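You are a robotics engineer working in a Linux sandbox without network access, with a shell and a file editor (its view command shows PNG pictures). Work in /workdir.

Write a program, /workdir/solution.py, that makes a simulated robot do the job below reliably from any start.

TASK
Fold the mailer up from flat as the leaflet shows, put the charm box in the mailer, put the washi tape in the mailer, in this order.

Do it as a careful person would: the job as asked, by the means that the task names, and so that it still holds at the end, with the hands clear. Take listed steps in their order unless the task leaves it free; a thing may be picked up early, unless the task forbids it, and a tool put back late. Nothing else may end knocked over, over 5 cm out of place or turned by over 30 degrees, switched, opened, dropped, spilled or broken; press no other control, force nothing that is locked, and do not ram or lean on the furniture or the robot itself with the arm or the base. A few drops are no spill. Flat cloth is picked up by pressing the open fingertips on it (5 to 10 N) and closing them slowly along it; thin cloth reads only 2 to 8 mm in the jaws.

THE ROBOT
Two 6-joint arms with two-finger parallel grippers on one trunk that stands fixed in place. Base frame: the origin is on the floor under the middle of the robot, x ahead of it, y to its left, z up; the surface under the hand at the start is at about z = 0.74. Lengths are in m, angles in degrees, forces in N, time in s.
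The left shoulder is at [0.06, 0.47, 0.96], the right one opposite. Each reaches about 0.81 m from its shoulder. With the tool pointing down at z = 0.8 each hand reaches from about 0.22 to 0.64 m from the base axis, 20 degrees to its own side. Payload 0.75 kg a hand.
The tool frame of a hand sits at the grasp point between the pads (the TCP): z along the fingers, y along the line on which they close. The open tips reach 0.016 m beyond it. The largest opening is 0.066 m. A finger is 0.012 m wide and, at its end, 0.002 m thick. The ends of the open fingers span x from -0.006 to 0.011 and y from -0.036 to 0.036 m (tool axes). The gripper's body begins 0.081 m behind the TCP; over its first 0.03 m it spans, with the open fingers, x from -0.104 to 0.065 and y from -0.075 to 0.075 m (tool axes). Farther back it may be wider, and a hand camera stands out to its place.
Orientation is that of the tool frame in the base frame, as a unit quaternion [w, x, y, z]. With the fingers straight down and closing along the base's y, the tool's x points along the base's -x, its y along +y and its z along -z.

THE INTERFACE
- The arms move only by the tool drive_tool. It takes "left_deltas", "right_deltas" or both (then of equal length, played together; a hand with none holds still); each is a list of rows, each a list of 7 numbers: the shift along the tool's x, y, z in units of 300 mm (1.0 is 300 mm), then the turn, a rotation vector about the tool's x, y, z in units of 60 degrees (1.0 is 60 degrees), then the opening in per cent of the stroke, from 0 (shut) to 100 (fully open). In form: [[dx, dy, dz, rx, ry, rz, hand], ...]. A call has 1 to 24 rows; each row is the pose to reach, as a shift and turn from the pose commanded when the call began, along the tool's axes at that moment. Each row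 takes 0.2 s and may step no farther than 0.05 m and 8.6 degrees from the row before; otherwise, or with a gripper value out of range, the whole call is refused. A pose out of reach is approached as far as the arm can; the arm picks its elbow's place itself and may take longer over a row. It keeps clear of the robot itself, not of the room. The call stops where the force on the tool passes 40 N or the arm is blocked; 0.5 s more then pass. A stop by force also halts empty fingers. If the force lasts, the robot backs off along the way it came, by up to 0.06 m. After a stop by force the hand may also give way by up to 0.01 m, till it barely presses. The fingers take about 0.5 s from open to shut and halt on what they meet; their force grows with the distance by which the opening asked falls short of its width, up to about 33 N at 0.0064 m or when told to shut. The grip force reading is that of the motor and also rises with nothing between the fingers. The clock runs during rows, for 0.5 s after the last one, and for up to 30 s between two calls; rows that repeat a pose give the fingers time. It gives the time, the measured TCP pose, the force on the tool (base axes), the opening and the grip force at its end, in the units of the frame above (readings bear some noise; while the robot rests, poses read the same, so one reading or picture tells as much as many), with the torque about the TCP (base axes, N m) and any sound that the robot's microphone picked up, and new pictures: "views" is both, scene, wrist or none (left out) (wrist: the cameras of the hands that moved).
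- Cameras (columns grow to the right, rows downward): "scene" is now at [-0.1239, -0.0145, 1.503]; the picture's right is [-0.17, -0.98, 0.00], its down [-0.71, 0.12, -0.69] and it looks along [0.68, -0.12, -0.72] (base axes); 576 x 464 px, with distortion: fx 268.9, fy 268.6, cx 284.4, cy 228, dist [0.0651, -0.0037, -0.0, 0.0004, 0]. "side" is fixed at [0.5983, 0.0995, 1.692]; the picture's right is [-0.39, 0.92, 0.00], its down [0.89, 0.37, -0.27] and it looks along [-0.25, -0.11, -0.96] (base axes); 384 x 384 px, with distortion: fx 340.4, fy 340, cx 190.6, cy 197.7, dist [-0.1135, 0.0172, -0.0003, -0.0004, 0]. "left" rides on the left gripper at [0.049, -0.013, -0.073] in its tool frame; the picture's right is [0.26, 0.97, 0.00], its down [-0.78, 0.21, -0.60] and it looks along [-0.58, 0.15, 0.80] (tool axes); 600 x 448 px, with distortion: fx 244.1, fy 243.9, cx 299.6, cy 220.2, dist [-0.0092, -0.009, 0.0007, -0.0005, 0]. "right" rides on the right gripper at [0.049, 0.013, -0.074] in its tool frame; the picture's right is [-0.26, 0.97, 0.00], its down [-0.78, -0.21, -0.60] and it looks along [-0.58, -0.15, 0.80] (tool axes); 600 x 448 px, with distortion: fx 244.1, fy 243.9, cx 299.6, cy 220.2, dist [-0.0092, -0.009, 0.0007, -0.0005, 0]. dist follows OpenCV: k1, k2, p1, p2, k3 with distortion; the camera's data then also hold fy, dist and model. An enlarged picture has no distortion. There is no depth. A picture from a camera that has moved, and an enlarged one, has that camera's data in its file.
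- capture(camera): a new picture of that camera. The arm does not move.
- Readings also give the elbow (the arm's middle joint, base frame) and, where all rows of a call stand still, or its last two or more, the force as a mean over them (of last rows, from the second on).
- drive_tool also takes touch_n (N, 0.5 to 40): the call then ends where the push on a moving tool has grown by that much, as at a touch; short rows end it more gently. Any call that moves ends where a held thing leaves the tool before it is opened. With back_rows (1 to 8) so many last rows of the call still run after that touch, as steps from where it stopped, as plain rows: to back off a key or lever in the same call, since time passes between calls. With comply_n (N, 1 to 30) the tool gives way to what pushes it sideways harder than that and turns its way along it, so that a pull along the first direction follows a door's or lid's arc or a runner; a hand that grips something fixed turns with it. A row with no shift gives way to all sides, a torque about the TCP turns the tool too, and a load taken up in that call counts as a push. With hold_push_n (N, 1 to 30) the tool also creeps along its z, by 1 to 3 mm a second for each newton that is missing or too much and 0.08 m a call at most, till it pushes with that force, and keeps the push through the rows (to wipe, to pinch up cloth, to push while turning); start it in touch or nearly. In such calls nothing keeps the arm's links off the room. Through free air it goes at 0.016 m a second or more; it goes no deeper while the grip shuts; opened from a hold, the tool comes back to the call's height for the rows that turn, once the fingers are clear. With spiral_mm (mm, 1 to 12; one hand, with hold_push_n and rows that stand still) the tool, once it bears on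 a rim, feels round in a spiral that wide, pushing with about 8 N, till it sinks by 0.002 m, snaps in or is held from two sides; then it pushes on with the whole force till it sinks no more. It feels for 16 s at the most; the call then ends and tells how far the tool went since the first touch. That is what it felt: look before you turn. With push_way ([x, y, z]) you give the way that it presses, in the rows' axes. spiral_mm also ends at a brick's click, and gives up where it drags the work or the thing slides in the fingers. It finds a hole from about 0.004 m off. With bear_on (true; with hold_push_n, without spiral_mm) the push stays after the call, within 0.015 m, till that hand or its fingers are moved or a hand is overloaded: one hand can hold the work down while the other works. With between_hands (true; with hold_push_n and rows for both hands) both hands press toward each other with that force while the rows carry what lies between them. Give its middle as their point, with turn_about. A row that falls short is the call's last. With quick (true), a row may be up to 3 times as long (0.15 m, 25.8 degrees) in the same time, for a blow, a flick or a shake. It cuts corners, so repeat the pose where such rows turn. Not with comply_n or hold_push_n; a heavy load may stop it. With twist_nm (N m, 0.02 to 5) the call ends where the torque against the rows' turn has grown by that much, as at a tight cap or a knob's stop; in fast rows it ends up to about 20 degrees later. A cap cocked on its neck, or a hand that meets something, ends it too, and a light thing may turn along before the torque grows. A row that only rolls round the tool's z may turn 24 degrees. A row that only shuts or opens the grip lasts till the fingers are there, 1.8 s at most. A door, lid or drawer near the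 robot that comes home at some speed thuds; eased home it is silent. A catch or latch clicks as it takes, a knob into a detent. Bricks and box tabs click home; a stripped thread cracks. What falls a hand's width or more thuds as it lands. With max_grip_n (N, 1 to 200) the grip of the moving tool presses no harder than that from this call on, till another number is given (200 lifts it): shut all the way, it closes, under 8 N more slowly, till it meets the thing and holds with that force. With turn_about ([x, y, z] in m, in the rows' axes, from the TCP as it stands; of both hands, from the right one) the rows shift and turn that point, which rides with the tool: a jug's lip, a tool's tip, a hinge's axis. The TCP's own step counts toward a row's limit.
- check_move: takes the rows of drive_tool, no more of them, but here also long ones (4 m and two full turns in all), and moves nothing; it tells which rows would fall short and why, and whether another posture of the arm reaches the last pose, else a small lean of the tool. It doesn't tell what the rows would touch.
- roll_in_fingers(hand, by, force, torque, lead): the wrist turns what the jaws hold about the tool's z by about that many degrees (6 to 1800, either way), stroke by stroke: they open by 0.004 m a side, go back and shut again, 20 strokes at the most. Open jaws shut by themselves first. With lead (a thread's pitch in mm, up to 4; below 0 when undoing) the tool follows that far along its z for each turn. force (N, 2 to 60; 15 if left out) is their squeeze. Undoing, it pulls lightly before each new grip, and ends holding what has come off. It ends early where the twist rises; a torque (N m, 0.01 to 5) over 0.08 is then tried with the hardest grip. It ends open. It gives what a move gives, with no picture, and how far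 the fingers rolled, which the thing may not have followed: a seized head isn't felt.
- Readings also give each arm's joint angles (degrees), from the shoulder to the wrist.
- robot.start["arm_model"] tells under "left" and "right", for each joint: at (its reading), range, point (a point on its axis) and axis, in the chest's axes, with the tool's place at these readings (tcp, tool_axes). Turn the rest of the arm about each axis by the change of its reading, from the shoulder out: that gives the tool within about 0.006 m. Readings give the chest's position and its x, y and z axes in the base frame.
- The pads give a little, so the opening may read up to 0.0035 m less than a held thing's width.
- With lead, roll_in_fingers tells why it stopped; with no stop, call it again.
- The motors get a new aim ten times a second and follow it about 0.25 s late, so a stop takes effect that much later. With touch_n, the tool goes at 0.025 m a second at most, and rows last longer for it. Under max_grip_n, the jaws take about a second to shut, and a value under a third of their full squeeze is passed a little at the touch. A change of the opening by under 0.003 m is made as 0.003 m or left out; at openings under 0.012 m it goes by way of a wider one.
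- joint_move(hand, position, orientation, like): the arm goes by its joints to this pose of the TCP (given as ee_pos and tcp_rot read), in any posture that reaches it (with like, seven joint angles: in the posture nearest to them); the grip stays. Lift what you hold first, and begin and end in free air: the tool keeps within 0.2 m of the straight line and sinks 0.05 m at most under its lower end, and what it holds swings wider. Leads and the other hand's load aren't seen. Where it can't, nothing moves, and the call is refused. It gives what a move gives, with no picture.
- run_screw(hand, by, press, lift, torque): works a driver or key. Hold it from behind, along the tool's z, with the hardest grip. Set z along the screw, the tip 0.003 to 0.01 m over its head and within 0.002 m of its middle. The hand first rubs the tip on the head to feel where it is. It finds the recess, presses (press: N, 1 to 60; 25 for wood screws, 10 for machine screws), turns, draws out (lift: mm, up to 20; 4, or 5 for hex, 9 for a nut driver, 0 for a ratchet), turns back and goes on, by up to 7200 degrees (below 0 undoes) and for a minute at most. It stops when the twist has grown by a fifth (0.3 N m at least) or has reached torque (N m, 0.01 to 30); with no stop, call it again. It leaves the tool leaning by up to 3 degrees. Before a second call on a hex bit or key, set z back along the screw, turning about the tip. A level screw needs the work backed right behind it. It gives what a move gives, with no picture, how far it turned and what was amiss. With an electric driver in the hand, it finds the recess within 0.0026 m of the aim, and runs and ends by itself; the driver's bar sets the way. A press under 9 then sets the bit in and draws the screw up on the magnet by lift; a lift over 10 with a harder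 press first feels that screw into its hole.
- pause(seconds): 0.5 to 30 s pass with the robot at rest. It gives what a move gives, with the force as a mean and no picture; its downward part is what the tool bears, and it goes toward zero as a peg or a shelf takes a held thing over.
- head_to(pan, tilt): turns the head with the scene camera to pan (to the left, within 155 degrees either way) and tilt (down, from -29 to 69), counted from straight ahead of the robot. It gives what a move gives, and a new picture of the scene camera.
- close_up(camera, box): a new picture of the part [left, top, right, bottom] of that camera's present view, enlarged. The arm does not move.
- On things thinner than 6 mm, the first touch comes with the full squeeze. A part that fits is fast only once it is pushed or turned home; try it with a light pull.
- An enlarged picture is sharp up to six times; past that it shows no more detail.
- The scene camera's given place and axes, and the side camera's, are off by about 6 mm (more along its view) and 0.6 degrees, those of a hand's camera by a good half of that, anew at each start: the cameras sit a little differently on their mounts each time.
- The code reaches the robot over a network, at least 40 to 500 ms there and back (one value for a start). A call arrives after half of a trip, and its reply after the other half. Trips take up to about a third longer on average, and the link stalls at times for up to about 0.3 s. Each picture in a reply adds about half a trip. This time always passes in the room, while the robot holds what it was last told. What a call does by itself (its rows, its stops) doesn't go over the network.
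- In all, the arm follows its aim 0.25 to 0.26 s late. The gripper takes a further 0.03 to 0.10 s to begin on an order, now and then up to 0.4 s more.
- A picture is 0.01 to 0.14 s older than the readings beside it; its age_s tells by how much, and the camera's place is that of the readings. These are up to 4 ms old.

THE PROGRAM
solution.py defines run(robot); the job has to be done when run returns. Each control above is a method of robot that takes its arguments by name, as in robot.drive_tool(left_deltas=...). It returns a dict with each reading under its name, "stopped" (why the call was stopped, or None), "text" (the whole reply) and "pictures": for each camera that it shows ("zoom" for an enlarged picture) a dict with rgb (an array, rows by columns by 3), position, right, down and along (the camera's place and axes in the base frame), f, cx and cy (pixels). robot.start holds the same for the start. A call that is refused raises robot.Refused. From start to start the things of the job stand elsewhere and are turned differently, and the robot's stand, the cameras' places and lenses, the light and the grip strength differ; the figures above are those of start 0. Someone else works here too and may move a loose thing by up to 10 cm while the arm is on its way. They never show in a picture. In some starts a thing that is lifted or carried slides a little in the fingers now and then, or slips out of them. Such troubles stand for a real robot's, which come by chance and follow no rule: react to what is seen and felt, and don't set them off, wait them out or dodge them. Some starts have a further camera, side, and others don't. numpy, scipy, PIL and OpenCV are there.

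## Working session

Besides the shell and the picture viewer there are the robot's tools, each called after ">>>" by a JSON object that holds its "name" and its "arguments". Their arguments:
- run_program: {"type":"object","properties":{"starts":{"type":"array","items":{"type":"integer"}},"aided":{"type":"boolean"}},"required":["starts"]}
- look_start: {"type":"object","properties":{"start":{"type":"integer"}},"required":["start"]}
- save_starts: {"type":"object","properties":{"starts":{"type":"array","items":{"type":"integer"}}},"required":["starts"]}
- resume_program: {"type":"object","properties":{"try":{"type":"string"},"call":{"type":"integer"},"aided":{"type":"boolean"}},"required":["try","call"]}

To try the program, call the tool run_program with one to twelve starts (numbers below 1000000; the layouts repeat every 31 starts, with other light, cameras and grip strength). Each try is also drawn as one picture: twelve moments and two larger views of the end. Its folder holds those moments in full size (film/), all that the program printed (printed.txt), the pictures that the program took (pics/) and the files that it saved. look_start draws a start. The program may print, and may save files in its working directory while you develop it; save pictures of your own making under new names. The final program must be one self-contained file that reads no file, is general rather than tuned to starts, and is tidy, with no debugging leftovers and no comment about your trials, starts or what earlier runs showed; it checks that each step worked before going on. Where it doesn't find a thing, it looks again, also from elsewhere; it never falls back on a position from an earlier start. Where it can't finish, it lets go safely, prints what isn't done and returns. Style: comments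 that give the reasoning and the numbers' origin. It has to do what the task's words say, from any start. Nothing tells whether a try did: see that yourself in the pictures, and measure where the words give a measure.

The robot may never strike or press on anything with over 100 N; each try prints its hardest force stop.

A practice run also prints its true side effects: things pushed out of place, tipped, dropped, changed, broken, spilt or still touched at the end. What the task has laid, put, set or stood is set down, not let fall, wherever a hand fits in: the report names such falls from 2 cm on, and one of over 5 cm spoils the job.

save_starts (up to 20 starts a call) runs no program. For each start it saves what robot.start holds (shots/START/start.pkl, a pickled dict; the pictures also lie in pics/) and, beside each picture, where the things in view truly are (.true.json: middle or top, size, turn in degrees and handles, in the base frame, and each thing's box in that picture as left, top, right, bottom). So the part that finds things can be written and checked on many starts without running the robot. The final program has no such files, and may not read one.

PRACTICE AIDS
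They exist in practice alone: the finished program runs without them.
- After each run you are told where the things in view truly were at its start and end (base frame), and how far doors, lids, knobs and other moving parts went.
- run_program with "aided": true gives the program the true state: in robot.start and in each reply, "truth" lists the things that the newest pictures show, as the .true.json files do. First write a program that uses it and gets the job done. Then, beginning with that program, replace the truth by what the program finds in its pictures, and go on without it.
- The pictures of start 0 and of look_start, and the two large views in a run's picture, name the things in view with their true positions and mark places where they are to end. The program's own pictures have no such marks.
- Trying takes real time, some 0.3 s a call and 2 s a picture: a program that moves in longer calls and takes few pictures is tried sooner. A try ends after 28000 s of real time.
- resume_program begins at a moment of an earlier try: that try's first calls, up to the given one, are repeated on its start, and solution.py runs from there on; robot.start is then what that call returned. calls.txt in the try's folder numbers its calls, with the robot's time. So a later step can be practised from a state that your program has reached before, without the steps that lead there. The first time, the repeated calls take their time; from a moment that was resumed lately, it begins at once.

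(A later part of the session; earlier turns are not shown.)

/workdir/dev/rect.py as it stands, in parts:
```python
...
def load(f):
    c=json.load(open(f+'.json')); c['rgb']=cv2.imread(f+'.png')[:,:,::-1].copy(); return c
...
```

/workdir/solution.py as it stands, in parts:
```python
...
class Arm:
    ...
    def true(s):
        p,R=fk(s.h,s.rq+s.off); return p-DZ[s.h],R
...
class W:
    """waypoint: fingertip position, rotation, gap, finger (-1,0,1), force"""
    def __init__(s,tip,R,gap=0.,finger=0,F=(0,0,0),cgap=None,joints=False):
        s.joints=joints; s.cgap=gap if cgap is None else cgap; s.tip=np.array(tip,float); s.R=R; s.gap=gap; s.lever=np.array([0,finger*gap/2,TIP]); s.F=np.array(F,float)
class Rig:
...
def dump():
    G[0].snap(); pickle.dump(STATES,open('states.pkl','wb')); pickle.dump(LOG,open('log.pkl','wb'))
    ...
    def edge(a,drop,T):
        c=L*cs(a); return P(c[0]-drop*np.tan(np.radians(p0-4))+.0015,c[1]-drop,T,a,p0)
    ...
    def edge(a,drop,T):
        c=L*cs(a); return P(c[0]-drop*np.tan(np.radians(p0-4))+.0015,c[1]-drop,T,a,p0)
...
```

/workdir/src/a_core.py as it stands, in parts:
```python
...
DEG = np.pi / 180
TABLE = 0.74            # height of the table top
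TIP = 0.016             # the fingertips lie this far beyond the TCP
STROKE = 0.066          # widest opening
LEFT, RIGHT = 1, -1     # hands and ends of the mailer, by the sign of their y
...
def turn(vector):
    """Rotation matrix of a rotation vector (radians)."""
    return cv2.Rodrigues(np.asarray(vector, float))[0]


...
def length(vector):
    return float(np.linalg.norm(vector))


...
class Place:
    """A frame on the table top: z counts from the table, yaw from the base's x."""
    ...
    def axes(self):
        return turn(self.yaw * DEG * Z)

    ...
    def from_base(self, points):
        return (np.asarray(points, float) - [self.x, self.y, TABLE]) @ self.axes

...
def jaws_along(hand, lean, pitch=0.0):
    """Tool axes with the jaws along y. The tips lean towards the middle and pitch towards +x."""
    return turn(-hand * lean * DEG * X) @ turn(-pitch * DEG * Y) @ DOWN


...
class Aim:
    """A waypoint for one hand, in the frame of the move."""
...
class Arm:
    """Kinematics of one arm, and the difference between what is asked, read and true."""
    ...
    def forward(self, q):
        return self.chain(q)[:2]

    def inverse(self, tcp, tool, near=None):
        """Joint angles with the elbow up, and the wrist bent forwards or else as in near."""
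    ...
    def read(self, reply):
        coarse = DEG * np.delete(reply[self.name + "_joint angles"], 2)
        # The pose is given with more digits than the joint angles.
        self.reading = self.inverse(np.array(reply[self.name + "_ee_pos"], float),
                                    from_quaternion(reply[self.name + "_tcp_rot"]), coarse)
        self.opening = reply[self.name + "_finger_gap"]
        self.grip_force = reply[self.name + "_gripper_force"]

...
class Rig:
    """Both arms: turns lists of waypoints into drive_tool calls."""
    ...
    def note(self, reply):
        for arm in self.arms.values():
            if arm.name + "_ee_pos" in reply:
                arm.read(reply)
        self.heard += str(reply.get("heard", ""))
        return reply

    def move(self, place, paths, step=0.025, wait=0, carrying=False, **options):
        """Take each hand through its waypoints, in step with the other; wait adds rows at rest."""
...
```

```bash
cd /workdir/src && cat > b_see.py <<'P'

# ---------------------------------------------------------------- pictures

class View:
    """A picture without distortion, and where its camera truly was."""

    def __init__(self, picture, error, arm=None):
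        self.lens = np.array([[picture["f"], 0, picture["cx"]],
                              [0, picture.get("fy", picture["f"]), picture["cy"]], [0, 0, 1.0]])
        rgb = np.ascontiguousarray(picture["rgb"], np.uint8)
        if picture.get("dist") is not None:
            rgb = cv2.undistort(rgb, self.lens, np.array(picture["dist"], float))
        self.rgb = cv2.GaussianBlur(rgb.astype(np.float32), (0, 0), 0.7)
        self.size = np.array(rgb.shape[1::-1])
        red, green, blue = self.rgb.transpose(2, 0, 1)
        self.brightness = (red + green + blue) / 3
        # In any light this is about 0.4 on the card, 0 on the robot and -0.15 on the table.
        self.teal = (green + blue - 2 * red) / (3 * self.brightness + 20)
        self.arm, self.reading = arm, arm and arm.reading
        tcp, tool = arm.forward(arm.reading) if arm else (np.zeros(3), np.eye(3))
        self.given_origin = tool.T @ (np.array(picture["position"], float) - tcp)
        self.given_axes = tool.T @ np.column_stack([picture["right"], picture["down"], picture["along"]])
        self.locate(error)

    def locate(self, error):
        """Place the camera, given the shift and turn by which it sits off on its mount."""
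        self.tcp, self.tool = self.arm.forward(self.reading + self.arm.offset) if self.arm else (0, np.eye(3))
        self.origin = self.tcp + self.tool @ (self.given_origin + error[:3])
        self.axes = self.tool @ turn(error[3:]) @ self.given_axes

    def project(self, points):
        seen = (np.asarray(points) - self.origin) @ self.axes @ self.lens.T
        return seen[..., :2] / np.maximum(seen[..., 2:], 1e-3)

    def on_level(self, pixels, height):
        """The points that these pixels show at that height over the table, and their depths."""
        rays = np.c_[pixels, np.ones(len(pixels))] @ np.linalg.inv(self.lens).T @ self.axes.T
        depth = (TABLE + height - self.origin[2]) / np.minimum(rays[:, 2], -0.02)
        return self.origin + rays * depth[:, None], depth

    def robot_mask(self):
        """The robot: a fifth as bright as the table, colourless, and broader than a card's edge."""
        dark = (self.brightness < 0.45 * np.percentile(self.brightness, 85)) & (self.teal < 0.15)
        return cv2.morphologyEx(dark.astype(np.uint8), cv2.MORPH_OPEN, np.ones((5, 5))) > 0

    def card_border(self, count):
        """Points, finer than a pixel, where the card ends other than behind the robot."""
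        level = self.teal - 0.08        # a pixel that is half card and half table
        usable = grow(self.teal > 0.25, 3) & ~grow(self.robot_mask(), 4)
        points = []
        for dx, dy in ((1, 0), (0, 1)):
            here, there = level[:-1, :-1], level[dy:level.shape[0] - 1 + dy, dx:level.shape[1] - 1 + dx]
            row, column = np.nonzero((here * there < 0) & usable[:-1, :-1])
            part = here[row, column] / (here[row, column] - there[row, column])
            points.append(np.c_[column + dx * part, row + dy * part])
        points = np.vstack(points)
        return points[np.linspace(0, len(points) - 1, min(count, len(points))).astype(int)]


def grow(mask, pixels):
    return cv2.dilate(mask.astype(np.uint8), np.ones((2 * pixels + 1,) * 2)) > 0


# ---------------------------------------------------------------- the blank

# Measured in enlarged pictures. The mailer's frame sits in the middle of its floor, with x
# towards the back wall and y towards the left end.
CARD = 0.003            # thickness
WALL_CREASE = 0.0665    # x of the creases of the long walls
WALL_HEIGHT = 0.0615
EAR_CREASE = 0.1048     # y of the creases of the ears
EAR_LENGTH = 0.0602
SIDE_CREASE = 0.1083    # y of the creases of the side walls
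OUTER, RIM, INNER = 0.063, 0.0067, 0.058    # the three panels of a side wall, from the floor out
# A quarter of the flat blank's outline, and one of the floor's slots.
QUARTER = np.array([(0.128, 0), (0.128, 0.104), (0.1265, 0.105), (0.124, 0.1405), (0.111, 0.165), (0.072, 0.165),
                    (0.07, 0.163), (0.0695, 0.108), (0.067, 0.108), (0.067, 0.1697), (0.0635, 0.1697),
                    (0.061, 0.236), (0, 0.236)])
SLOT = np.array([(0.021, 0.0985), (0.021, 0.103), (0.049, 0.103), (0.049, 0.0985), (0.021, 0.0985)])
OUTLINE = cKDTree(np.vstack([np.linspace(a, b, 2 + int(length(b - a) / 0.0003))
                             for line in (QUARTER, SLOT) for a, b in zip(line, line[1:])]))
# The corner of an open finger that the hand's camera sees against the background (tool axes).
FINGER_CORNER = np.array([0.0055, 0.033, TIP])


def outline_misfit(view, border, place):
    """How many pixels each border point lies off the outline of the flat blank."""
    points, depth = view.on_level(border, CARD)
    return OUTLINE.query(np.abs(place.from_base(points)[:, :2]))[0] / depth * view.lens[0, 0]


def teal_patch(view):
    """Middle and turn of the biggest teal patch, taken to lie flat; None where there is none."""
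    count, labels, stats, _ = cv2.connectedComponentsWithStats((view.teal > 0.15).astype(np.uint8))
    if count < 2:
        return None
    rows, columns = np.nonzero(labels == 1 + np.argmax(stats[1:, cv2.CC_STAT_AREA]))
    points, depth = view.on_level(np.c_[columns, rows], CARD)
    area = depth ** 3       # of a pixel on the table, up to a factor
    spread = np.cov(points[:, :2].T, aweights=area)
    return Place(*np.average(points[:, :2], axis=0, weights=area),
                 np.arctan2(-2 * spread[0, 1], spread[1, 1] - spread[0, 0]) / 2 / DEG)


def find_blank(view):
    """Place of the flat blank, or None where the teal patch has not its outline."""
    guess = teal_patch(view)
    if guess is None:
        return None
    border = view.card_border(600)
    x = [guess.x, guess.y, guess.yaw]
    for scale in (6, 1):
        x = least_squares(lambda x: outline_misfit(view, border, Place(*x)), x, loss="cauchy", f_scale=scale,
                          x_scale=[0.01, 0.01, 3]).x
    return Place(*x) if np.mean(outline_misfit(view, border, Place(*x)) < 3) > 0.35 else None


def finger_corners(views):
    """The pixels of the two finger corners: only the fingers are dark in every picture of a hand."""
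    view = views[0]
    brightest = np.max([v.brightness for v in views], axis=0)
    rows, columns = np.nonzero(brightest < 0.5 * np.percentile(brightest, 75))
    dark = np.c_[columns, rows]
    corners = []
    for finger in (-1, 1):
        corner = FINGER_CORNER * [1, finger, 1]
        tip, root = view.project(view.tcp + np.array([corner, corner + [0, 0.017 * finger, -0.026]]) @ view.tool.T)
        near = dark[np.linalg.norm(dark - tip, axis=1) < 40]
        corners.append(near[np.argmax(near @ (tip - root))] if len(near) else tip)
    return np.array(corners, float)


def calibrate(hand_views, scene_view, place):
    """Fit joint offsets, camera mounts and the blank's place to pictures of the flat blank.

    Sets the arms' values. Returns the scene camera's error, the place, and for each picture
    the share of its border that lies on the outline.
    """
    arms = [views[0].arm for views in hand_views]
    corners = [finger_corners(views) for views in hand_views]
    every = [view for views in hand_views for view in views] + [scene_view]
    borders = [view.card_border(150 if view.arm else 600) for view in every]
    # The spread of the errors as the robot's data give it: joints, hand camera, scene camera.
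    spread = np.r_[np.tile(np.repeat([2.5 * DEG, 0.003, 0.35 * DEG], [6, 3, 3]), 2), np.repeat([0.006, 0.6 * DEG], 3),
                   0.05, 0.05, 10]

    def misfits(x):
        x = x * spread
        for arm, values in zip(arms, x[:24].reshape(2, 2, 6)):
            arm.offset, arm.mount = values
        for view in every:
            view.locate(view.arm.mount if view.arm else x[24:30])
        at = Place(place.x + x[30], place.y + x[31], place.yaw + x[32])
        return [outline_misfit(view, border, at) for view, border in zip(every, borders)], x[24:30], at

    def residuals(x, scale):
        # Points far off the outline (the leaflet's drawings) count little. A picture's points
        # share that posture's error of about 1.5 pixels, so together they count as a few.
        terms = [scale * np.sqrt(np.log1p((misfit / scale) ** 2)) * 0.2 for misfit in misfits(x)[0]]
        for (view, *_), seen in zip(hand_views, corners):
            due = view.project(view.tcp + FINGER_CORNER * [[1, -1, 1], [1, 1, 1]] @ view.tool.T)
            terms.append((due - seen).ravel() / 1.5)
        return np.concatenate(terms + [x])

    x = np.zeros(len(spread))
    for scale in (30, 10, 3):
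        x = least_squares(residuals, x, args=(scale,), diff_step=None, ftol=1e-4, max_nfev=25).x
    misfit, scene_error, place = misfits(x)
    return scene_error, place, [np.mean(m < 4) if len(m) else 0.0 for m in misfit]

P
cat > c_job0.py <<'P'

# ---------------------------------------------------------------- the job

BASE = Place()
# Postures for the calibration pictures, spread like those of the folds: the fingertips' x and
# outward y from the blank's middle, their height, and the hand's turn. Inner and outer ones
# alternate, so that with the right hand one step ahead the two stay apart.
SURVEY = [(-0.05, 0.21, 0.16, jaws_along, 25, 0), (-0.06, 0.12, 0.10, jaws_along, 10, 10),
          (-0.07, 0.21, 0.10, jaws_along, 40, 5), (-0.02, 0.10, 0.09, jaws_along, 35, 5),
          (-0.07, 0.22, 0.09, jaws_along, 5, 0), (0.03, 0.14, 0.10, jaws_along, 45, -10),
          (0.04, 0.21, 0.09, jaws_across, 0, 10), (0.06, 0.13, 0.10, jaws_across, 25, -12),
          (0.00, 0.20, 0.18, jaws_across, 5, 0), (0.00, 0.10, 0.09, jaws_across, 15, 0),
          (-0.06, 0.20, 0.10, jaws_across, 25, 8), (-0.04, 0.13, 0.12, jaws_across, 10, -10)]


class Job:
    def __init__(self, robot):
        self.robot = robot
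        self.rig = Rig(robot)
        self.scene_error = np.zeros(6)
        # The head stays like this from here on, so that one correction serves all its pictures.
        self.scene = View(self.rig.note(robot.head_to(pan=0, tilt=55))["pictures"]["scene"], self.scene_error)

    def zoom(self, x_range, y_range, height=0.0):
        """An enlarged scene picture of that part of the table and of what stands on it."""
        corners = self.scene.project([(x, y, TABLE + z) for x in x_range for y in y_range for z in (0, height)])
        low, high = np.clip([corners.min(0), corners.max(0)], 0, self.scene.size - 1).astype(int)
        reply = self.rig.note(self.robot.close_up(camera="scene", box=np.r_[low, high].tolist()))
        return View(reply["pictures"]["zoom"], self.scene_error)

    def raise_hands(self):
        """Both hands so high that the scene camera sees the whole table under them."""
        self.rig.move(BASE, {hand: [Aim((0.4, 0.25 * hand, 0.25), jaws_along(hand, 10), STROKE, swing=True)]
                             for hand in (LEFT, RIGHT)}, step=0.04)

    def see_blank(self):
        place = teal_patch(self.zoom((0.15, 0.75), (-0.5, 0.5)))
        view = self.zoom((place.x - 0.24, place.x + 0.24), (place.y - 0.3, place.y + 0.3))
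        return view, find_blank(view)

    def survey(self, poses, place):
        middle = Place(np.clip(place.x, 0.42, 0.46), np.clip(place.y, -0.04, 0.04))
        views = {LEFT: [], RIGHT: []}
        for i in range(len(poses)):
            paths = {}
            for hand in views:
                x, y, z, jaws, lean, pitch = poses[(i + (hand == RIGHT)) % len(poses)]
                paths[hand] = [Aim((x, y * hand, z), jaws(hand, lean, pitch), STROKE, swing=True)]
            reply = self.rig.move(middle, paths, step=0.04, wait=1, views="wrist")
            for hand, arm in self.rig.arms.items():
                views[hand].append(View(reply["pictures"][arm.name], arm.mount, arm))
        return views
P
cat > z_cal.py <<'P'
import pickle
class Tap:
    def __init__(s,robot): s.r=robot; s.start=robot.start; s.Refused=robot.Refused; s.log=[('start',{},robot.start)]
    def __getattr__(s,name):
        def f(**k):
            r=getattr(s.r,name)(**k); s.log.append((name,k,r)); return r
        return f
def run(robot):
    t=Tap(robot)
    try:
        j=Job(t); j.raise_hands(); view,place=j.see_blank(); print(place)
        j.zoom((.2,.7),(.2,.55)); j.zoom((.2,.7),(-.55,-.2))
        j.survey(SURVEY,place)
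        low=[(x+.02,y-.01,.05,jw,l*.8,p*.5) for x,y,z,jw,l,p in SURVEY[::-1]]
        j.survey(low[::1][1:9],place)
        j.raise_hands(); view,place=j.see_blank(); print(place)
    finally: pickle.dump(t.log,open('log.pkl','wb'))
P
cat > mk.sh <<'P'
#!/bin/bash
cd /workdir/src; cat "$@" > /workdir/solution.py; python3 -m py_compile /workdir/solution.py
P
chmod +x mk.sh; ./mk.sh a_core.py b_see.py c_job0.py z_cal.py
cat > /tmp/t2.py <<'P'
import pickle,json,glob
exec(open('/workdir/solution.py').read())
for i in range(20):
    s=pickle.load(open(f'/workdir/shots/{i}/start.pkl','rb'))
    T={x['name']:x for x in json.load(open(glob.glob(f'/workdir/shots/{i}/pics/*side.true.json')[0]))['things']}
    v=View(s['pictures']['scene'],np.zeros(6)); print(i,teal_patch(v),find_blank(v),T['mailer']['centre'],T['mailer']['yaw']%180-90) if i<4 else 0
for cx in (.42,.46):
  for cy in (-.04,.04):
    for hand in (1,-1):
        a=Arm(hand,s); Q=[]
        for x,y,z,jw,l,p in SURVEY:
            R=jw(hand,l,p); Q.append(a.inverse(np.array([cx+x,cy+y*hand,.74+z])-R[:,2]*TIP,R)/DEG)
        print(cx,cy,hand,np.min(Q,0).round(),np.max(Q,0).round())
P
python3 /tmp/t2.py
```

```text
0 Place(x=np.float64(0.40577645379792604), y=np.float64(0.002035402013737943), yaw=np.float64(-15.17198667142037)) Place(x=np.float64(0.40652221579322595), y=np.float64(0.0019992012435926707), yaw=np.float64(-15.198595375687203)) [0.406, 0.003, 0.741] -15.0
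1 Place(x=np.float64(0.3640545580882326), y=np.float64(0.08338450994039866), yaw=np.float64(-31.49671859605317)) Place(x=np.float64(0.3634840976105864), y=np.float64(0.08304922157322797), yaw=np.float64(-32.524918369345706)) [0.393, 0.08, 0.741] -33.0
2 Place(x=np.float64(0.4742593686649056), y=np.float64(-0.013609010047386108), yaw=np.float64(-1.7325421384405573)) Place(x=np.float64(0.474922431161001), y=np.float64(-0.013397713264661892), yaw=np.float64(-1.5517305891112323)) [0.482, -0.019, 0.741] -1.0
3 Place(x=np.float64(0.4506370781499585), y=np.float64(-0.052295545114092644), yaw=np.float64(-3.853598105928254)) Place(x=np.float64(0.45138985951698835), y=np.float64(-0.05147490061640263), yaw=np.float64(-3.993803164500848)) [0.448, -0.043, 0.741] -4.0
0.42 -0.04 1 [ 27.  10.  62.  -8.  29. -78.] [ 53.  46. 128.  72.  72.  56.]
0.42 -0.04 -1 [ 17.   4.  76.  -7.  31. -96.] [ 46.  38. 135.  68.  68.  47.]
0.42 0.04 1 [ 17.   4.  76.  -7.  31. -96.] [ 46.  38. 135.  68.  68.  47.]
0.42 0.04 -1 [ 27.  10.  62.  -8.  29. -78.] [ 53.  46. 128.  72.  72.  56.]
0.46 -0.04 1 [ 25.  16.  43.  -7.  33. -80.] [ 49.  56. 120.  66.  79.  51.]
0.46 -0.04 -1 [ 15.  10.  62.  -6.  34. -96.] [ 42.  46. 126.  64.  75.  42.]
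0.46 0.04 1 [ 15.  10.  62.  -6.  34. -96.] [ 42.  46. 126.  64.  75.  42.]
0.46 0.04 -1 [ 25.  16.  43.  -7.  33. -80.] [ 49.  56. 120.  66.  79.  51.]
```

>>> {"name": "run_program", "arguments": {"starts": [0,1,2,3,4,5,6,7,8,9,14,18], "aided": true}}

```text
start 0: the program ran to its end; ended at 69 s after 29 calls; force stops 0; side effects: none; picture: runs/049_start0/film.png
truly, at the start (base frame, m): mailer middle [0.406, 0.003, 0.741], turned -105.0 degrees; charm box middle [0.522, 0.284, 0.753], turned 86.0 degrees; mailer inside top [0.41, 0.002, 0.743], turned -105.0 degrees; washi tape middle [0.509, -0.24, 0.75], turned 11.0 degrees; mailer right wall top middle [0.36, -0.165, 0.741], turned to 0.0 degrees (shut 90.0, open 0.0); mailer right outer wall middle [0.369, -0.132, 0.741], turned to 0.0 degrees (shut 90.0, open 0.0); mailer right inner wall middle [0.351, -0.198, 0.741], turned to 0.0 degrees (shut 90.0, open 0.0); mailer right back ear middle [0.464, -0.152, 0.741], turned to 0.0 degrees (shut 90.0, open 0.0); mailer right front ear middle [0.277, -0.101, 0.741], turned to 0.0 degrees (shut 90.0, open 0.0); mailer left front ear middle [0.348, 0.159, 0.741], turned to 0.0 degrees (shut 90.0, open 0.0); mailer front wall middle [0.312, 0.029, 0.741], turned to 0.0 degrees (shut 90.0, open 0.0); mailer left outer wall middle [0.443, 0.138, 0.741], turned to 0.0 degrees (shut 90.0, open 0.0); mailer back wall middle [0.501, -0.023, 0.741], turned to 0.0 degrees (shut 90.0, open 0.0); mailer left wall top middle [0.452, 0.172, 0.741], turned to 0.0 degrees (shut 90.0, open 0.0); sequin pot middle [0.58, -0.28, 0.759], turned -90.0 degrees; mailer left inner wall middle [0.461, 0.205, 0.741], turned to 0.0 degrees (shut 90.0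, open 0.0)
truly, at the end (base frame, m): mailer middle [0.406, 0.003, 0.741], turned -105.0 degrees; charm box middle [0.522, 0.284, 0.753], turned 86.0 degrees; mailer inside top [0.41, 0.002, 0.743], turned -105.0 degrees; washi tape middle [0.509, -0.24, 0.75], turned 11.0 degrees; mailer right inner wall middle [0.351, -0.198, 0.741], turned to 0.0 degrees (shut 90.0, open 0.0); mailer left inner wall middle [0.461, 0.205, 0.741], turned to 0.0 degrees (shut 90.0, open 0.0); mailer right wall top middle [0.36, -0.165, 0.741], turned to 0.0 degrees (shut 90.0, open 0.0); mailer left wall top middle [0.452, 0.172, 0.741], turned to 0.0 degrees (shut 90.0, open 0.0); mailer left front ear middle [0.348, 0.159, 0.741], turned to 0.0 degrees (shut 90.0, open 0.0); mailer right back ear middle [0.464, -0.152, 0.741], turned to 0.0 degrees (shut 90.0, open 0.0); mailer right outer wall middle [0.369, -0.132, 0.741], turned to 0.0 degrees (shut 90.0, open 0.0); mailer left outer wall middle [0.443, 0.138, 0.741], turned to 0.0 degrees (shut 90.0, open 0.0); sequin pot middle [0.58, -0.28, 0.759], turned -90.0 degrees; mailer right front ear middle [0.277, -0.101, 0.741], turned to 0.0 degrees (shut 90.0, open 0.0); mailer left back ear middle [0.535, 0.108, 0.741], turned to 0.0 degrees (shut 90.0, open 0.0); mailer front wall middle [0.312, 0.029, 0.741], turned to 0.0 degrees (shut 90.0, open 0.0)
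truly, parts that move: mailer right wall top turns from 90 (shut) to 0 (open) degrees: 0 at the start, 0 to 0 on the way, 0 at the end; mailer right outer wall turns from 90 (shut) to 0 (open) degrees: 0 at the start, 0 to 0 on the way, 0 at the end; mailer right inner wall turns from 90 (shut) to 0 (open) degrees: 0 at the start, 0 to 0 on the way, 0 at the end; mailer right back ear turns from 90 (shut) to 0 (open) degrees: 0 at the start, 0 to 0 on the way, 0 at the end; mailer right front ear turns from 90 (shut) to 0 (open) degrees: 0 at the start, 0 to 0 on the way, 0 at the end; mailer left front ear turns from 90 (shut) to 0 (open) degrees: 0 at the start, 0 to 0 on the way, 0 at the end; mailer front wall turns from 90 (shut) to 0 (open) degrees: 0 at the start, 0 to 0 on the way, 0 at the end; mailer left outer wall turns from 90 (shut) to 0 (open) degrees: 0 at the start, 0 to 0 on the way, 0 at the end
Place(x=np.float64(0.4049511023125204), y=np.float64(0.002290765223895556), yaw=np.float64(-15.135815398230882))
Place(x=np.float64(0.4049086596888687), y=np.float64(0.0020777326720193483), yaw=np.float64(-15.124184609760611))

start 1: the program ran to its end; ended at 75 s after 29 calls; force stops 0; side effects: none; picture: runs/049_start1/film.png
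truly, at the start (base frame, m): mailer middle [0.393, 0.08, 0.741], turned -123.0 degrees; charm box middle [0.369, 0.342, 0.753], turned 58.0 degrees; mailer inside top [0.396, 0.078, 0.743], turned -123.0 degrees; washi tape middle [0.318, -0.252, 0.75], turned 15.0 degrees; mailer right wall top middle [0.298, -0.067, 0.741], turned to 0.0 degrees (shut 90.0, open 0.0); mailer right back ear middle [0.401, -0.085, 0.741], turned to 0.0 degrees (shut 90.0, open 0.0); mailer right outer wall middle [0.317, -0.037, 0.741], turned to 0.0 degrees (shut 90.0, open 0.0); mailer left front ear middle [0.385, 0.246, 0.741], turned to 0.0 degrees (shut 90.0, open 0.0); mailer right inner wall middle [0.279, -0.095, 0.741], turned to 0.0 degrees (shut 90.0, open 0.0); mailer left wall top middle [0.488, 0.227, 0.741], turned to 0.0 degrees (shut 90.0, open 0.0); mailer left outer wall middle [0.469, 0.198, 0.741], turned to 0.0 degrees (shut 90.0, open 0.0); mailer left inner wall middle [0.506, 0.256, 0.741], turned to 0.0 degrees (shut 90.0, open 0.0); mailer right front ear middle [0.238, 0.02, 0.741], turned to 0.0 degrees (shut 90.0, open 0.0); mailer back wall middle [0.475, 0.027, 0.741], turned to 0.0 degrees (shut 90.0, open 0.0); mailer left back ear middle [0.547, 0.141, 0.741], turned to 0.0 degrees (shut 90.0, open 0.0); mailer front wall middle [0.31, 0.134, 0.741], turned to 0.0 degrees (shut 90.0, open 0.0)
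truly, at the end (base frame, m): mailer middle [0.393, 0.08, 0.741], turned -123.0 degrees; charm box middle [0.369, 0.342, 0.753], turned 58.0 degrees; mailer inside top [0.396, 0.078, 0.743], turned -123.0 degrees; washi tape middle [0.318, -0.252, 0.75], turned 15.0 degrees; mailer left front ear middle [0.385, 0.246, 0.741], turned to 0.0 degrees (shut 90.0, open 0.0); sequin pot middle [0.53, -0.28, 0.759], turned -90.0 degrees; mailer left outer wall middle [0.469, 0.198, 0.741], turned to 0.0 degrees (shut 90.0, open 0.0); mailer left wall top middle [0.488, 0.227, 0.741], turned to 0.0 degrees (shut 90.0, open 0.0); mailer left inner wall middle [0.506, 0.256, 0.741], turned to 0.0 degrees (shut 90.0, open 0.0); mailer front wall middle [0.31, 0.134, 0.741], turned to 0.0 degrees (shut 90.0, open 0.0); mailer right back ear middle [0.401, -0.085, 0.741], turned to 0.0 degrees (shut 90.0, open 0.0); mailer left back ear middle [0.547, 0.141, 0.741], turned to 0.0 degrees (shut 90.0, open 0.0); mailer right inner wall middle [0.279, -0.095, 0.741], turned to 0.0 degrees (shut 90.0, open 0.0); mailer right wall top middle [0.298, -0.067, 0.741], turned to 0.0 degrees (shut 90.0, open 0.0); mailer right outer wall middle [0.317, -0.037, 0.741], turned to 0.0 degrees (shut 90.0, open 0.0); mailer back wall middle [0.475, 0.027, 0.741], turned to 0.0 degrees (shut 90.0, open 0.0)
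truly, parts that move: mailer right wall top turns from 90 (shut) to 0 (open) degrees: 0 at the start, 0 to 0 on the way, 0 at the end; mailer right back ear turns from 90 (shut) to 0 (open) degrees: 0 at the start, 0 to 0 on the way, 0 at the end; mailer right outer wall turns from 90 (shut) to 0 (open) degrees: 0 at the start, 0 to 0 on the way, 0 at the end; mailer left front ear turns from 90 (shut) to 0 (open) degrees: 0 at the start, 0 to 0 on the way, 0 at the end; mailer right inner wall turns from 90 (shut) to 0 (open) degrees: 0 at the start, 0 to 0 on the way, 0 at the end; mailer left wall top turns from 90 (shut) to 0 (open) degrees: 0 at the start, 0 to 0 on the way, 0 at the end; mailer left outer wall turns from 90 (shut) to 0 (open) degrees: 0 at the start, 0 to 0 on the way, 0 at the end; mailer left inner wall turns from 90 (shut) to 0 (open) degrees: 0 at the start, 0 to 0 on the way, 0 at the end
Place(x=np.float64(0.36540828867342107), y=np.float64(0.08464395890940525), yaw=np.float64(-32.37707162225991))
Place(x=np.float64(0.36530167621012943), y=np.float64(0.08483672285473633), yaw=np.float64(-32.3941891348761))

start 2: the program ran to its end; ended at 84 s after 29 calls; force stops 0; side effects: none; picture: runs/049_start2/film.png
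truly, at the start (base frame, m): mailer middle [0.482, -0.019, 0.741], turned -91.0 degrees; charm box middle [0.616, 0.357, 0.753], turned 58.0 degrees; mailer inside top [0.486, -0.019, 0.743], turned -91.0 degrees; washi tape middle [0.471, -0.331, 0.75], turned 118.0 degrees; mailer right front ear middle [0.382, -0.151, 0.741], turned to 0.0 degrees (shut 90.0, open 0.0); mailer right outer wall middle [0.479, -0.159, 0.741], turned to 0.0 degrees (shut 90.0, open 0.0); mailer right wall top middle [0.478, -0.193, 0.741], turned to 0.0 degrees (shut 90.0, open 0.0); mailer front wall middle [0.384, -0.016, 0.741], turned to 0.0 degrees (shut 90.0, open 0.0); mailer right inner wall middle [0.477, -0.228, 0.741], turned to 0.0 degrees (shut 90.0, open 0.0); mailer right back ear middle [0.576, -0.156, 0.741], turned to 0.0 degrees (shut 90.0, open 0.0); sequin pot middle [0.58, -0.33, 0.759], turned -90.0 degrees; mailer left front ear middle [0.389, 0.119, 0.741], turned to 0.0 degrees (shut 90.0, open 0.0); mailer back wall middle [0.581, -0.021, 0.741], turned to 0.0 degrees (shut 90.0, open 0.0)
truly, at the end (base frame, m): mailer middle [0.482, -0.019, 0.741], turned -91.0 degrees; charm box middle [0.616, 0.357, 0.753], turned 58.0 degrees; mailer inside top [0.486, -0.019, 0.743], turned -91.0 degrees; washi tape middle [0.471, -0.331, 0.75], turned 118.0 degrees; mailer right inner wall middle [0.477, -0.228, 0.741], turned to 0.0 degrees (shut 90.0, open 0.0); mailer left inner wall middle [0.488, 0.19, 0.741], turned to 0.0 degrees (shut 90.0, open 0.0); mailer right wall top middle [0.478, -0.193, 0.741], turned to 0.0 degrees (shut 90.0, open 0.0); mailer right front ear middle [0.382, -0.151, 0.741], turned to 0.0 degrees (shut 90.0, open 0.0);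 mailer left wall top middle [0.487, 0.156, 0.741], turned to 0.0 degrees (shut 90.0, open 0.0); mailer left front ear middle [0.389, 0.119, 0.741], turned to 0.0 degrees (shut 90.0, open 0.0); mailer right outer wall middle [0.479, -0.159, 0.741], turned to 0.0 degrees (shut 90.0, open 0.0); mailer left outer wall middle [0.486, 0.121, 0.741], turned to 0.0 degrees (shut 90.0, open 0.0); sequin pot middle [0.58, -0.33, 0.759], turned -90.0 degrees; mailer right back ear middle [0.576, -0.156, 0.741], turned to 0.0 degrees (shut 90.0, open 0.0); mailer left back ear middle [0.583, 0.114, 0.741], turned to 0.0 degrees (shut 90.0, open 0.0); mailer front wall middle [0.384, -0.016, 0.741], turned to 0.0 degrees (shut 90.0, open 0.0)
truly, parts that move: mailer right front ear turns from 90 (shut) to 0 (open) degrees: 0 at the start, 0 to 0 on the way, 0 at the end; mailer right outer wall turns from 90 (shut) to 0 (open) degrees: 0 at the start, 0 to 0 on the way, 0 at the end; mailer right wall top turns from 90 (shut) to 0 (open) degrees: 0 at the start, 0 to 0 on the way, 0 at the end; mailer front wall turns from 90 (shut) to 0 (open) degrees: 0 at the start, 0 to 0 on the way, 0 at the end; mailer right inner wall turns from 90 (shut) to 0 (open) degrees: 0 at the start, 0 to 0 on the way, 0 at the end; mailer right back ear turns from 90 (shut) to 0 (open) degrees: 0 at the start, 0 to 0 on the way, 0 at the end; mailer left front ear turns from 90 (shut) to 0 (open) degrees: 0 at the start, 0 to 0 on the way, 0 at the end; mailer back wall turns from 90 (shut) to 0 (open) degrees: 0 at the start, 0 to 0 on the way, 0 at the end
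Place(x=np.float64(0.4733768920862339), y=np.float64(-0.014233307759845666), yaw=np.float64(-1.509804712882044))
Place(x=np.float64(0.47339891894678887), y=np.float64(-0.01423782778699053), yaw=np.float64(-1.5145812228907416))

start 3: the program ran to its end; ended at 65 s after 29 calls; force stops 0; side effects: none; picture: runs/049_start3/film.png
truly, at the start (base frame, m): mailer middle [0.448, -0.043, 0.741], turned -94.0 degrees; charm box middle [0.389, 0.324, 0.753], turned 138.0 degrees; mailer inside top [0.452, -0.044, 0.743], turned -94.0 degrees; washi tape middle [0.384, -0.335, 0.75], turned -81.0 degrees; mailer right front ear middle [0.342, -0.171, 0.741], turned to 0.0 degrees (shut 90.0, open 0.0); mailer right wall top middle [0.436, -0.218, 0.741], turned to 0.0 degrees (shut 90.0, open 0.0); mailer right outer wall middle [0.438, -0.183, 0.741], turned to 0.0 degrees (shut 90.0, open 0.0); mailer right inner wall middle [0.433, -0.252, 0.741], turned to 0.0 degrees (shut 90.0, open 0.0); mailer left front ear middle [0.362, 0.098, 0.741], turned to 0.0 degrees (shut 90.0, open 0.0); mailer front wall middle [0.351, -0.036, 0.741], turned to 0.0 degrees (shut 90.0, open 0.0); mailer right back ear middle [0.535, -0.185, 0.741], turned to 0.0 degrees (shut 90.0, open 0.0); sequin pot middle [0.53, -0.33, 0.759], turned -90.0 degrees; mailer left outer wall middle [0.459, 0.096, 0.741], turned to 0.0 degrees (shut 90.0, open 0.0); mailer left wall top middle [0.461, 0.131, 0.741], turned to 0.0 degrees (shut 90.0, open 0.0); mailer left inner wall middle [0.464, 0.165, 0.741], turned to 0.0 degrees (shut 90.0, open 0.0); mailer back wall middle [0.546, -0.051, 0.741], turned to 0.0 degrees (shut 90.0, open 0.0)
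truly, at the end (base frame, m): mailer middle [0.448, -0.043, 0.741], turned -94.0 degrees; charm box middle [0.389, 0.324, 0.753], turned 138.0 degrees; mailer inside top [0.452, -0.044, 0.743], turned -94.0 degrees; washi tape middle [0.384, -0.335, 0.75], turned -81.0 degrees; mailer right inner wall middle [0.433, -0.252, 0.741], turned to 0.0 degrees (shut 90.0, open 0.0); mailer right wall top middle [0.436, -0.218, 0.741], turned to 0.0 degrees (shut 90.0, open 0.0); mailer right outer wall middle [0.438, -0.183, 0.741], turned to 0.0 degrees (shut 90.0, open 0.0); mailer left inner wall middle [0.464, 0.165, 0.741], turned to 0.0 degrees (shut 90.0, open 0.0); mailer right front ear middle [0.342, -0.171, 0.741], turned to 0.0 degrees (shut 90.0, open 0.0); mailer left wall top middle [0.461, 0.131, 0.741], turned to 0.0 degrees (shut 90.0, open 0.0); sequin pot middle [0.53, -0.33, 0.759], turned -90.0 degrees; mailer left front ear middle [0.362, 0.098, 0.741], turned to 0.0 degrees (shut 90.0, open 0.0); mailer right back ear middle [0.535, -0.185, 0.741], turned to 0.0 degrees (shut 90.0, open 0.0); mailer left outer wall middle [0.459, 0.096, 0.741], turned to 0.0 degrees (shut 90.0, open 0.0); mailer front wall middle [0.351, -0.036, 0.741], turned to 0.0 degrees (shut 90.0, open 0.0); mailer left back ear middle [0.555, 0.084, 0.741], turned to 0.0 degrees (shut 90.0, open 0.0)
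truly, parts that move: mailer right front ear turns from 90 (shut) to 0 (open) degrees: 0 at the start, 0 to 0 on the way, 0 at the end; mailer right wall top turns from 90 (shut) to 0 (open) degrees: 0 at the start, 0 to 0 on the way, 0 at the end; mailer right outer wall turns from 90 (shut) to 0 (open) degrees: 0 at the start, 0 to 0 on the way, 0 at the end; mailer right inner wall turns from 90 (shut) to 0 (open) degrees: 0 at the start, 0 to 0 on the way, 0 at the end; mailer left front ear turns from 90 (shut) to 0 (open) degrees: 0 at the start, 0 to 0 on the way, 0 at the end; mailer front wall turns from 90 (shut) to 0 (open) degrees: 0 at the start, 0 to 0 on the way, 0 at the end; mailer right back ear turns from 90 (shut) to 0 (open) degrees: 0 at the start, 0 to 0 on the way, 0 at the end; mailer left outer wall turns from 90 (shut) to 0 (open) degrees: 0 at the start, 0 to 0 on the way, 0 at the end
Place(x=np.float64(0.44806154399533876), y=np.float64(-0.05083937973248459), yaw=np.float64(-3.8395011416720215))
Place(x=np.float64(0.448120881528809), y=np.float64(-0.05078278012398632), yaw=np.float64(-3.8321943423739873))

start 4: the program ran to its end; ended at 66 s after 29 calls; force stops 0; side effects: none; picture: runs/049_start4/film.png
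truly, at the start (base frame, m): mailer middle [0.459, -0.025, 0.741], turned -95.0 degrees; charm box middle [0.36, 0.286, 0.753], turned 15.0 degrees; mailer inside top [0.463, -0.025, 0.743], turned -95.0 degrees; washi tape middle [0.398, -0.37, 0.75], turned -54.0 degrees; mailer right front ear middle [0.351, -0.151, 0.741], turned to 0.0 degrees (shut 90.0, open 0.0); mailer right outer wall middle [0.447, -0.164, 0.741], turned to 0.0 degrees (shut 90.0, open 0.0); mailer right wall top middle [0.444, -0.199, 0.741], turned to 0.0 degrees (shut 90.0, open 0.0); mailer right inner wall middle [0.441, -0.233, 0.741], turned to 0.0 degrees (shut 90.0, open 0.0); mailer front wall middle [0.361, -0.016, 0.741], turned to 0.0 degrees (shut 90.0, open 0.0); mailer left front ear middle [0.374, 0.118, 0.741], turned to 0.0 degrees (shut 90.0, open 0.0); mailer right back ear middle [0.544, -0.167, 0.741], turned to 0.0 degrees (shut 90.0, open 0.0); mailer left outer wall middle [0.47, 0.115, 0.741], turned to 0.0 degrees (shut 90.0, open 0.0); mailer left wall top middle [0.473, 0.149, 0.741], turned to 0.0 degrees (shut 90.0, open 0.0); mailer back wall middle [0.556, -0.033, 0.741], turned to 0.0 degrees (shut 90.0, open 0.0); mailer left inner wall middle [0.476, 0.184, 0.741], turned to 0.0 degrees (shut 90.0, open 0.0); sequin pot middle [0.53, -0.38, 0.759], turned -90.0 degrees
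truly, at the end (base frame, m): mailer middle [0.459, -0.025, 0.741], turned -95.0 degrees; charm box middle [0.36, 0.286, 0.753], turned 15.0 degrees; mailer inside top [0.463, -0.025, 0.743], turned -95.0 degrees; washi tape middle [0.398, -0.37, 0.75], turned -54.0 degrees; mailer right inner wall middle [0.441, -0.233, 0.741], turned to 0.0 degrees (shut 90.0, open 0.0); mailer right wall top middle [0.444, -0.199, 0.741], turned to 0.0 degrees (shut 90.0, open 0.0); mailer right outer wall middle [0.447, -0.164, 0.741], turned to 0.0 degrees (shut 90.0, open 0.0); mailer left inner wall middle [0.476, 0.184, 0.741], turned to 0.0 degrees (shut 90.0, open 0.0); mailer right front ear middle [0.351, -0.151, 0.741], turned to 0.0 degrees (shut 90.0, open 0.0); mailer left wall top middle [0.473, 0.149, 0.741], turned to 0.0 degrees (shut 90.0, open 0.0); mailer left front ear middle [0.374, 0.118, 0.741], turned to 0.0 degrees (shut 90.0, open 0.0); sequin pot middle [0.53, -0.38, 0.759], turned -90.0 degrees; mailer left outer wall middle [0.47, 0.115, 0.741], turned to 0.0 degrees (shut 90.0, open 0.0); mailer right back ear middle [0.544, -0.167, 0.741], turned to 0.0 degrees (shut 90.0, open 0.0); mailer left back ear middle [0.566, 0.101, 0.741], turned to 0.0 degrees (shut 90.0, open 0.0); mailer front wall middle [0.361, -0.016, 0.741], turned to 0.0 degrees (shut 90.0, open 0.0)
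truly, parts that move: mailer right front ear turns from 90 (shut) to 0 (open) degrees: 0 at the start, 0 to 0 on the way, 0 at the end; mailer right outer wall turns from 90 (shut) to 0 (open) degrees: 0 at the start, 0 to 0 on the way, 0 at the end; mailer right wall top turns from 90 (shut) to 0 (open) degrees: 0 at the start, 0 to 0 on the way, 0 at the end; mailer right inner wall turns from 90 (shut) to 0 (open) degrees: 0 at the start, 0 to 0 on the way, 0 at the end; mailer front wall turns from 90 (shut) to 0 (open) degrees: 0 at the start, 0 to 0 on the way, 0 at the end; mailer left front ear turns from 90 (shut) to 0 (open) degrees: 0 at the start, 0 to 0 on the way, 0 at the end; mailer right back ear turns from 90 (shut) to 0 (open) degrees: 0 at the start, 0 to 0 on the way, 0 at the end; mailer left outer wall turns from 90 (shut) to 0 (open) degrees: 0 at the start, 0 to 0 on the way, 0 at the end
Place(x=np.float64(0.4573929543917003), y=np.float64(-0.03228564588681582), yaw=np.float64(-5.108999837045827))
Place(x=np.float64(0.45740150864761653), y=np.float64(-0.03244696537290972), yaw=np.float64(-5.095079740138843))

start 5: the program ran to its end; ended at 77 s after 29 calls; force stops 0; side effects: none; picture: runs/049_start5/film.png
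truly, at the start (base frame, m): mailer middle [0.423, 0.023, 0.741], turned -113.0 degrees; charm box middle [0.454, 0.321, 0.753], turned -153.0 degrees; mailer inside top [0.427, 0.022, 0.743], turned -113.0 degrees; washi tape middle [0.354, -0.337, 0.75], turned -90.0 degrees; mailer left front ear middle [0.388, 0.186, 0.741], turned to 0.0 degrees (shut 90.0, open 0.0); mailer left wall top middle [0.492, 0.184, 0.741], turned to 0.0 degrees (shut 90.0, open 0.0); mailer left outer wall middle [0.479, 0.152, 0.741], turned to 0.0 degrees (shut 90.0, open 0.0); mailer left inner wall middle [0.506, 0.216, 0.741], turned to 0.0 degrees (shut 90.0, open 0.0); mailer front wall middle [0.333, 0.062, 0.741], turned to 0.0 degrees (shut 90.0, open 0.0); mailer right inner wall middle [0.34, -0.169, 0.741], turned to 0.0 degrees (shut 90.0, open 0.0); mailer right wall top middle [0.354, -0.137, 0.741], turned to 0.0 degrees (shut 90.0, open 0.0); mailer right outer wall middle [0.368, -0.105, 0.741], turned to 0.0 degrees (shut 90.0, open 0.0); mailer right front ear middle [0.281, -0.062, 0.741], turned to 0.0 degrees (shut 90.0, open 0.0); mailer left back ear middle [0.565, 0.109, 0.741], turned to 0.0 degrees (shut 90.0, open 0.0); mailer right back ear middle [0.459, -0.139, 0.741], turned to 0.0 degrees (shut 90.0, open 0.0); mailer back wall middle [0.513, -0.015, 0.741], turned to 0.0 degrees (shut 90.0, open 0.0)
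truly, at the end (base frame, m): mailer middle [0.423, 0.023, 0.741], turned -113.0 degrees; charm box middle [0.454, 0.321, 0.753], turned -153.0 degrees; mailer inside top [0.427, 0.022, 0.743], turned -113.0 degrees; washi tape middle [0.354, -0.337, 0.75], turned -90.0 degrees; mailer left front ear middle [0.388, 0.186, 0.741], turned to 0.0 degrees (shut 90.0, open 0.0); mailer right inner wall middle [0.34, -0.169, 0.741], turned to 0.0 degrees (shut 90.0, open 0.0); mailer left inner wall middle [0.506, 0.216, 0.741], turned to 0.0 degrees (shut 90.0, open 0.0); mailer left wall top middle [0.492, 0.184, 0.741], turned to 0.0 degrees (shut 90.0, open 0.0); mailer right wall top middle [0.354, -0.137, 0.741], turned to 0.0 degrees (shut 90.0, open 0.0); mailer right back ear middle [0.459, -0.139, 0.741], turned to 0.0 degrees (shut 90.0, open 0.0); mailer left outer wall middle [0.479, 0.152, 0.741], turned to 0.0 degrees (shut 90.0, open 0.0); mailer right outer wall middle [0.368, -0.105, 0.741], turned to 0.0 degrees (shut 90.0, open 0.0); sequin pot middle [0.58, -0.33, 0.759], turned -90.0 degrees; mailer front wall middle [0.333, 0.062, 0.741], turned to 0.0 degrees (shut 90.0, open 0.0); mailer left back ear middle [0.565, 0.109, 0.741], turned to 0.0 degrees (shut 90.0, open 0.0); mailer right front ear middle [0.281, -0.062, 0.741], turned to 0.0 degrees (shut 90.0, open 0.0)
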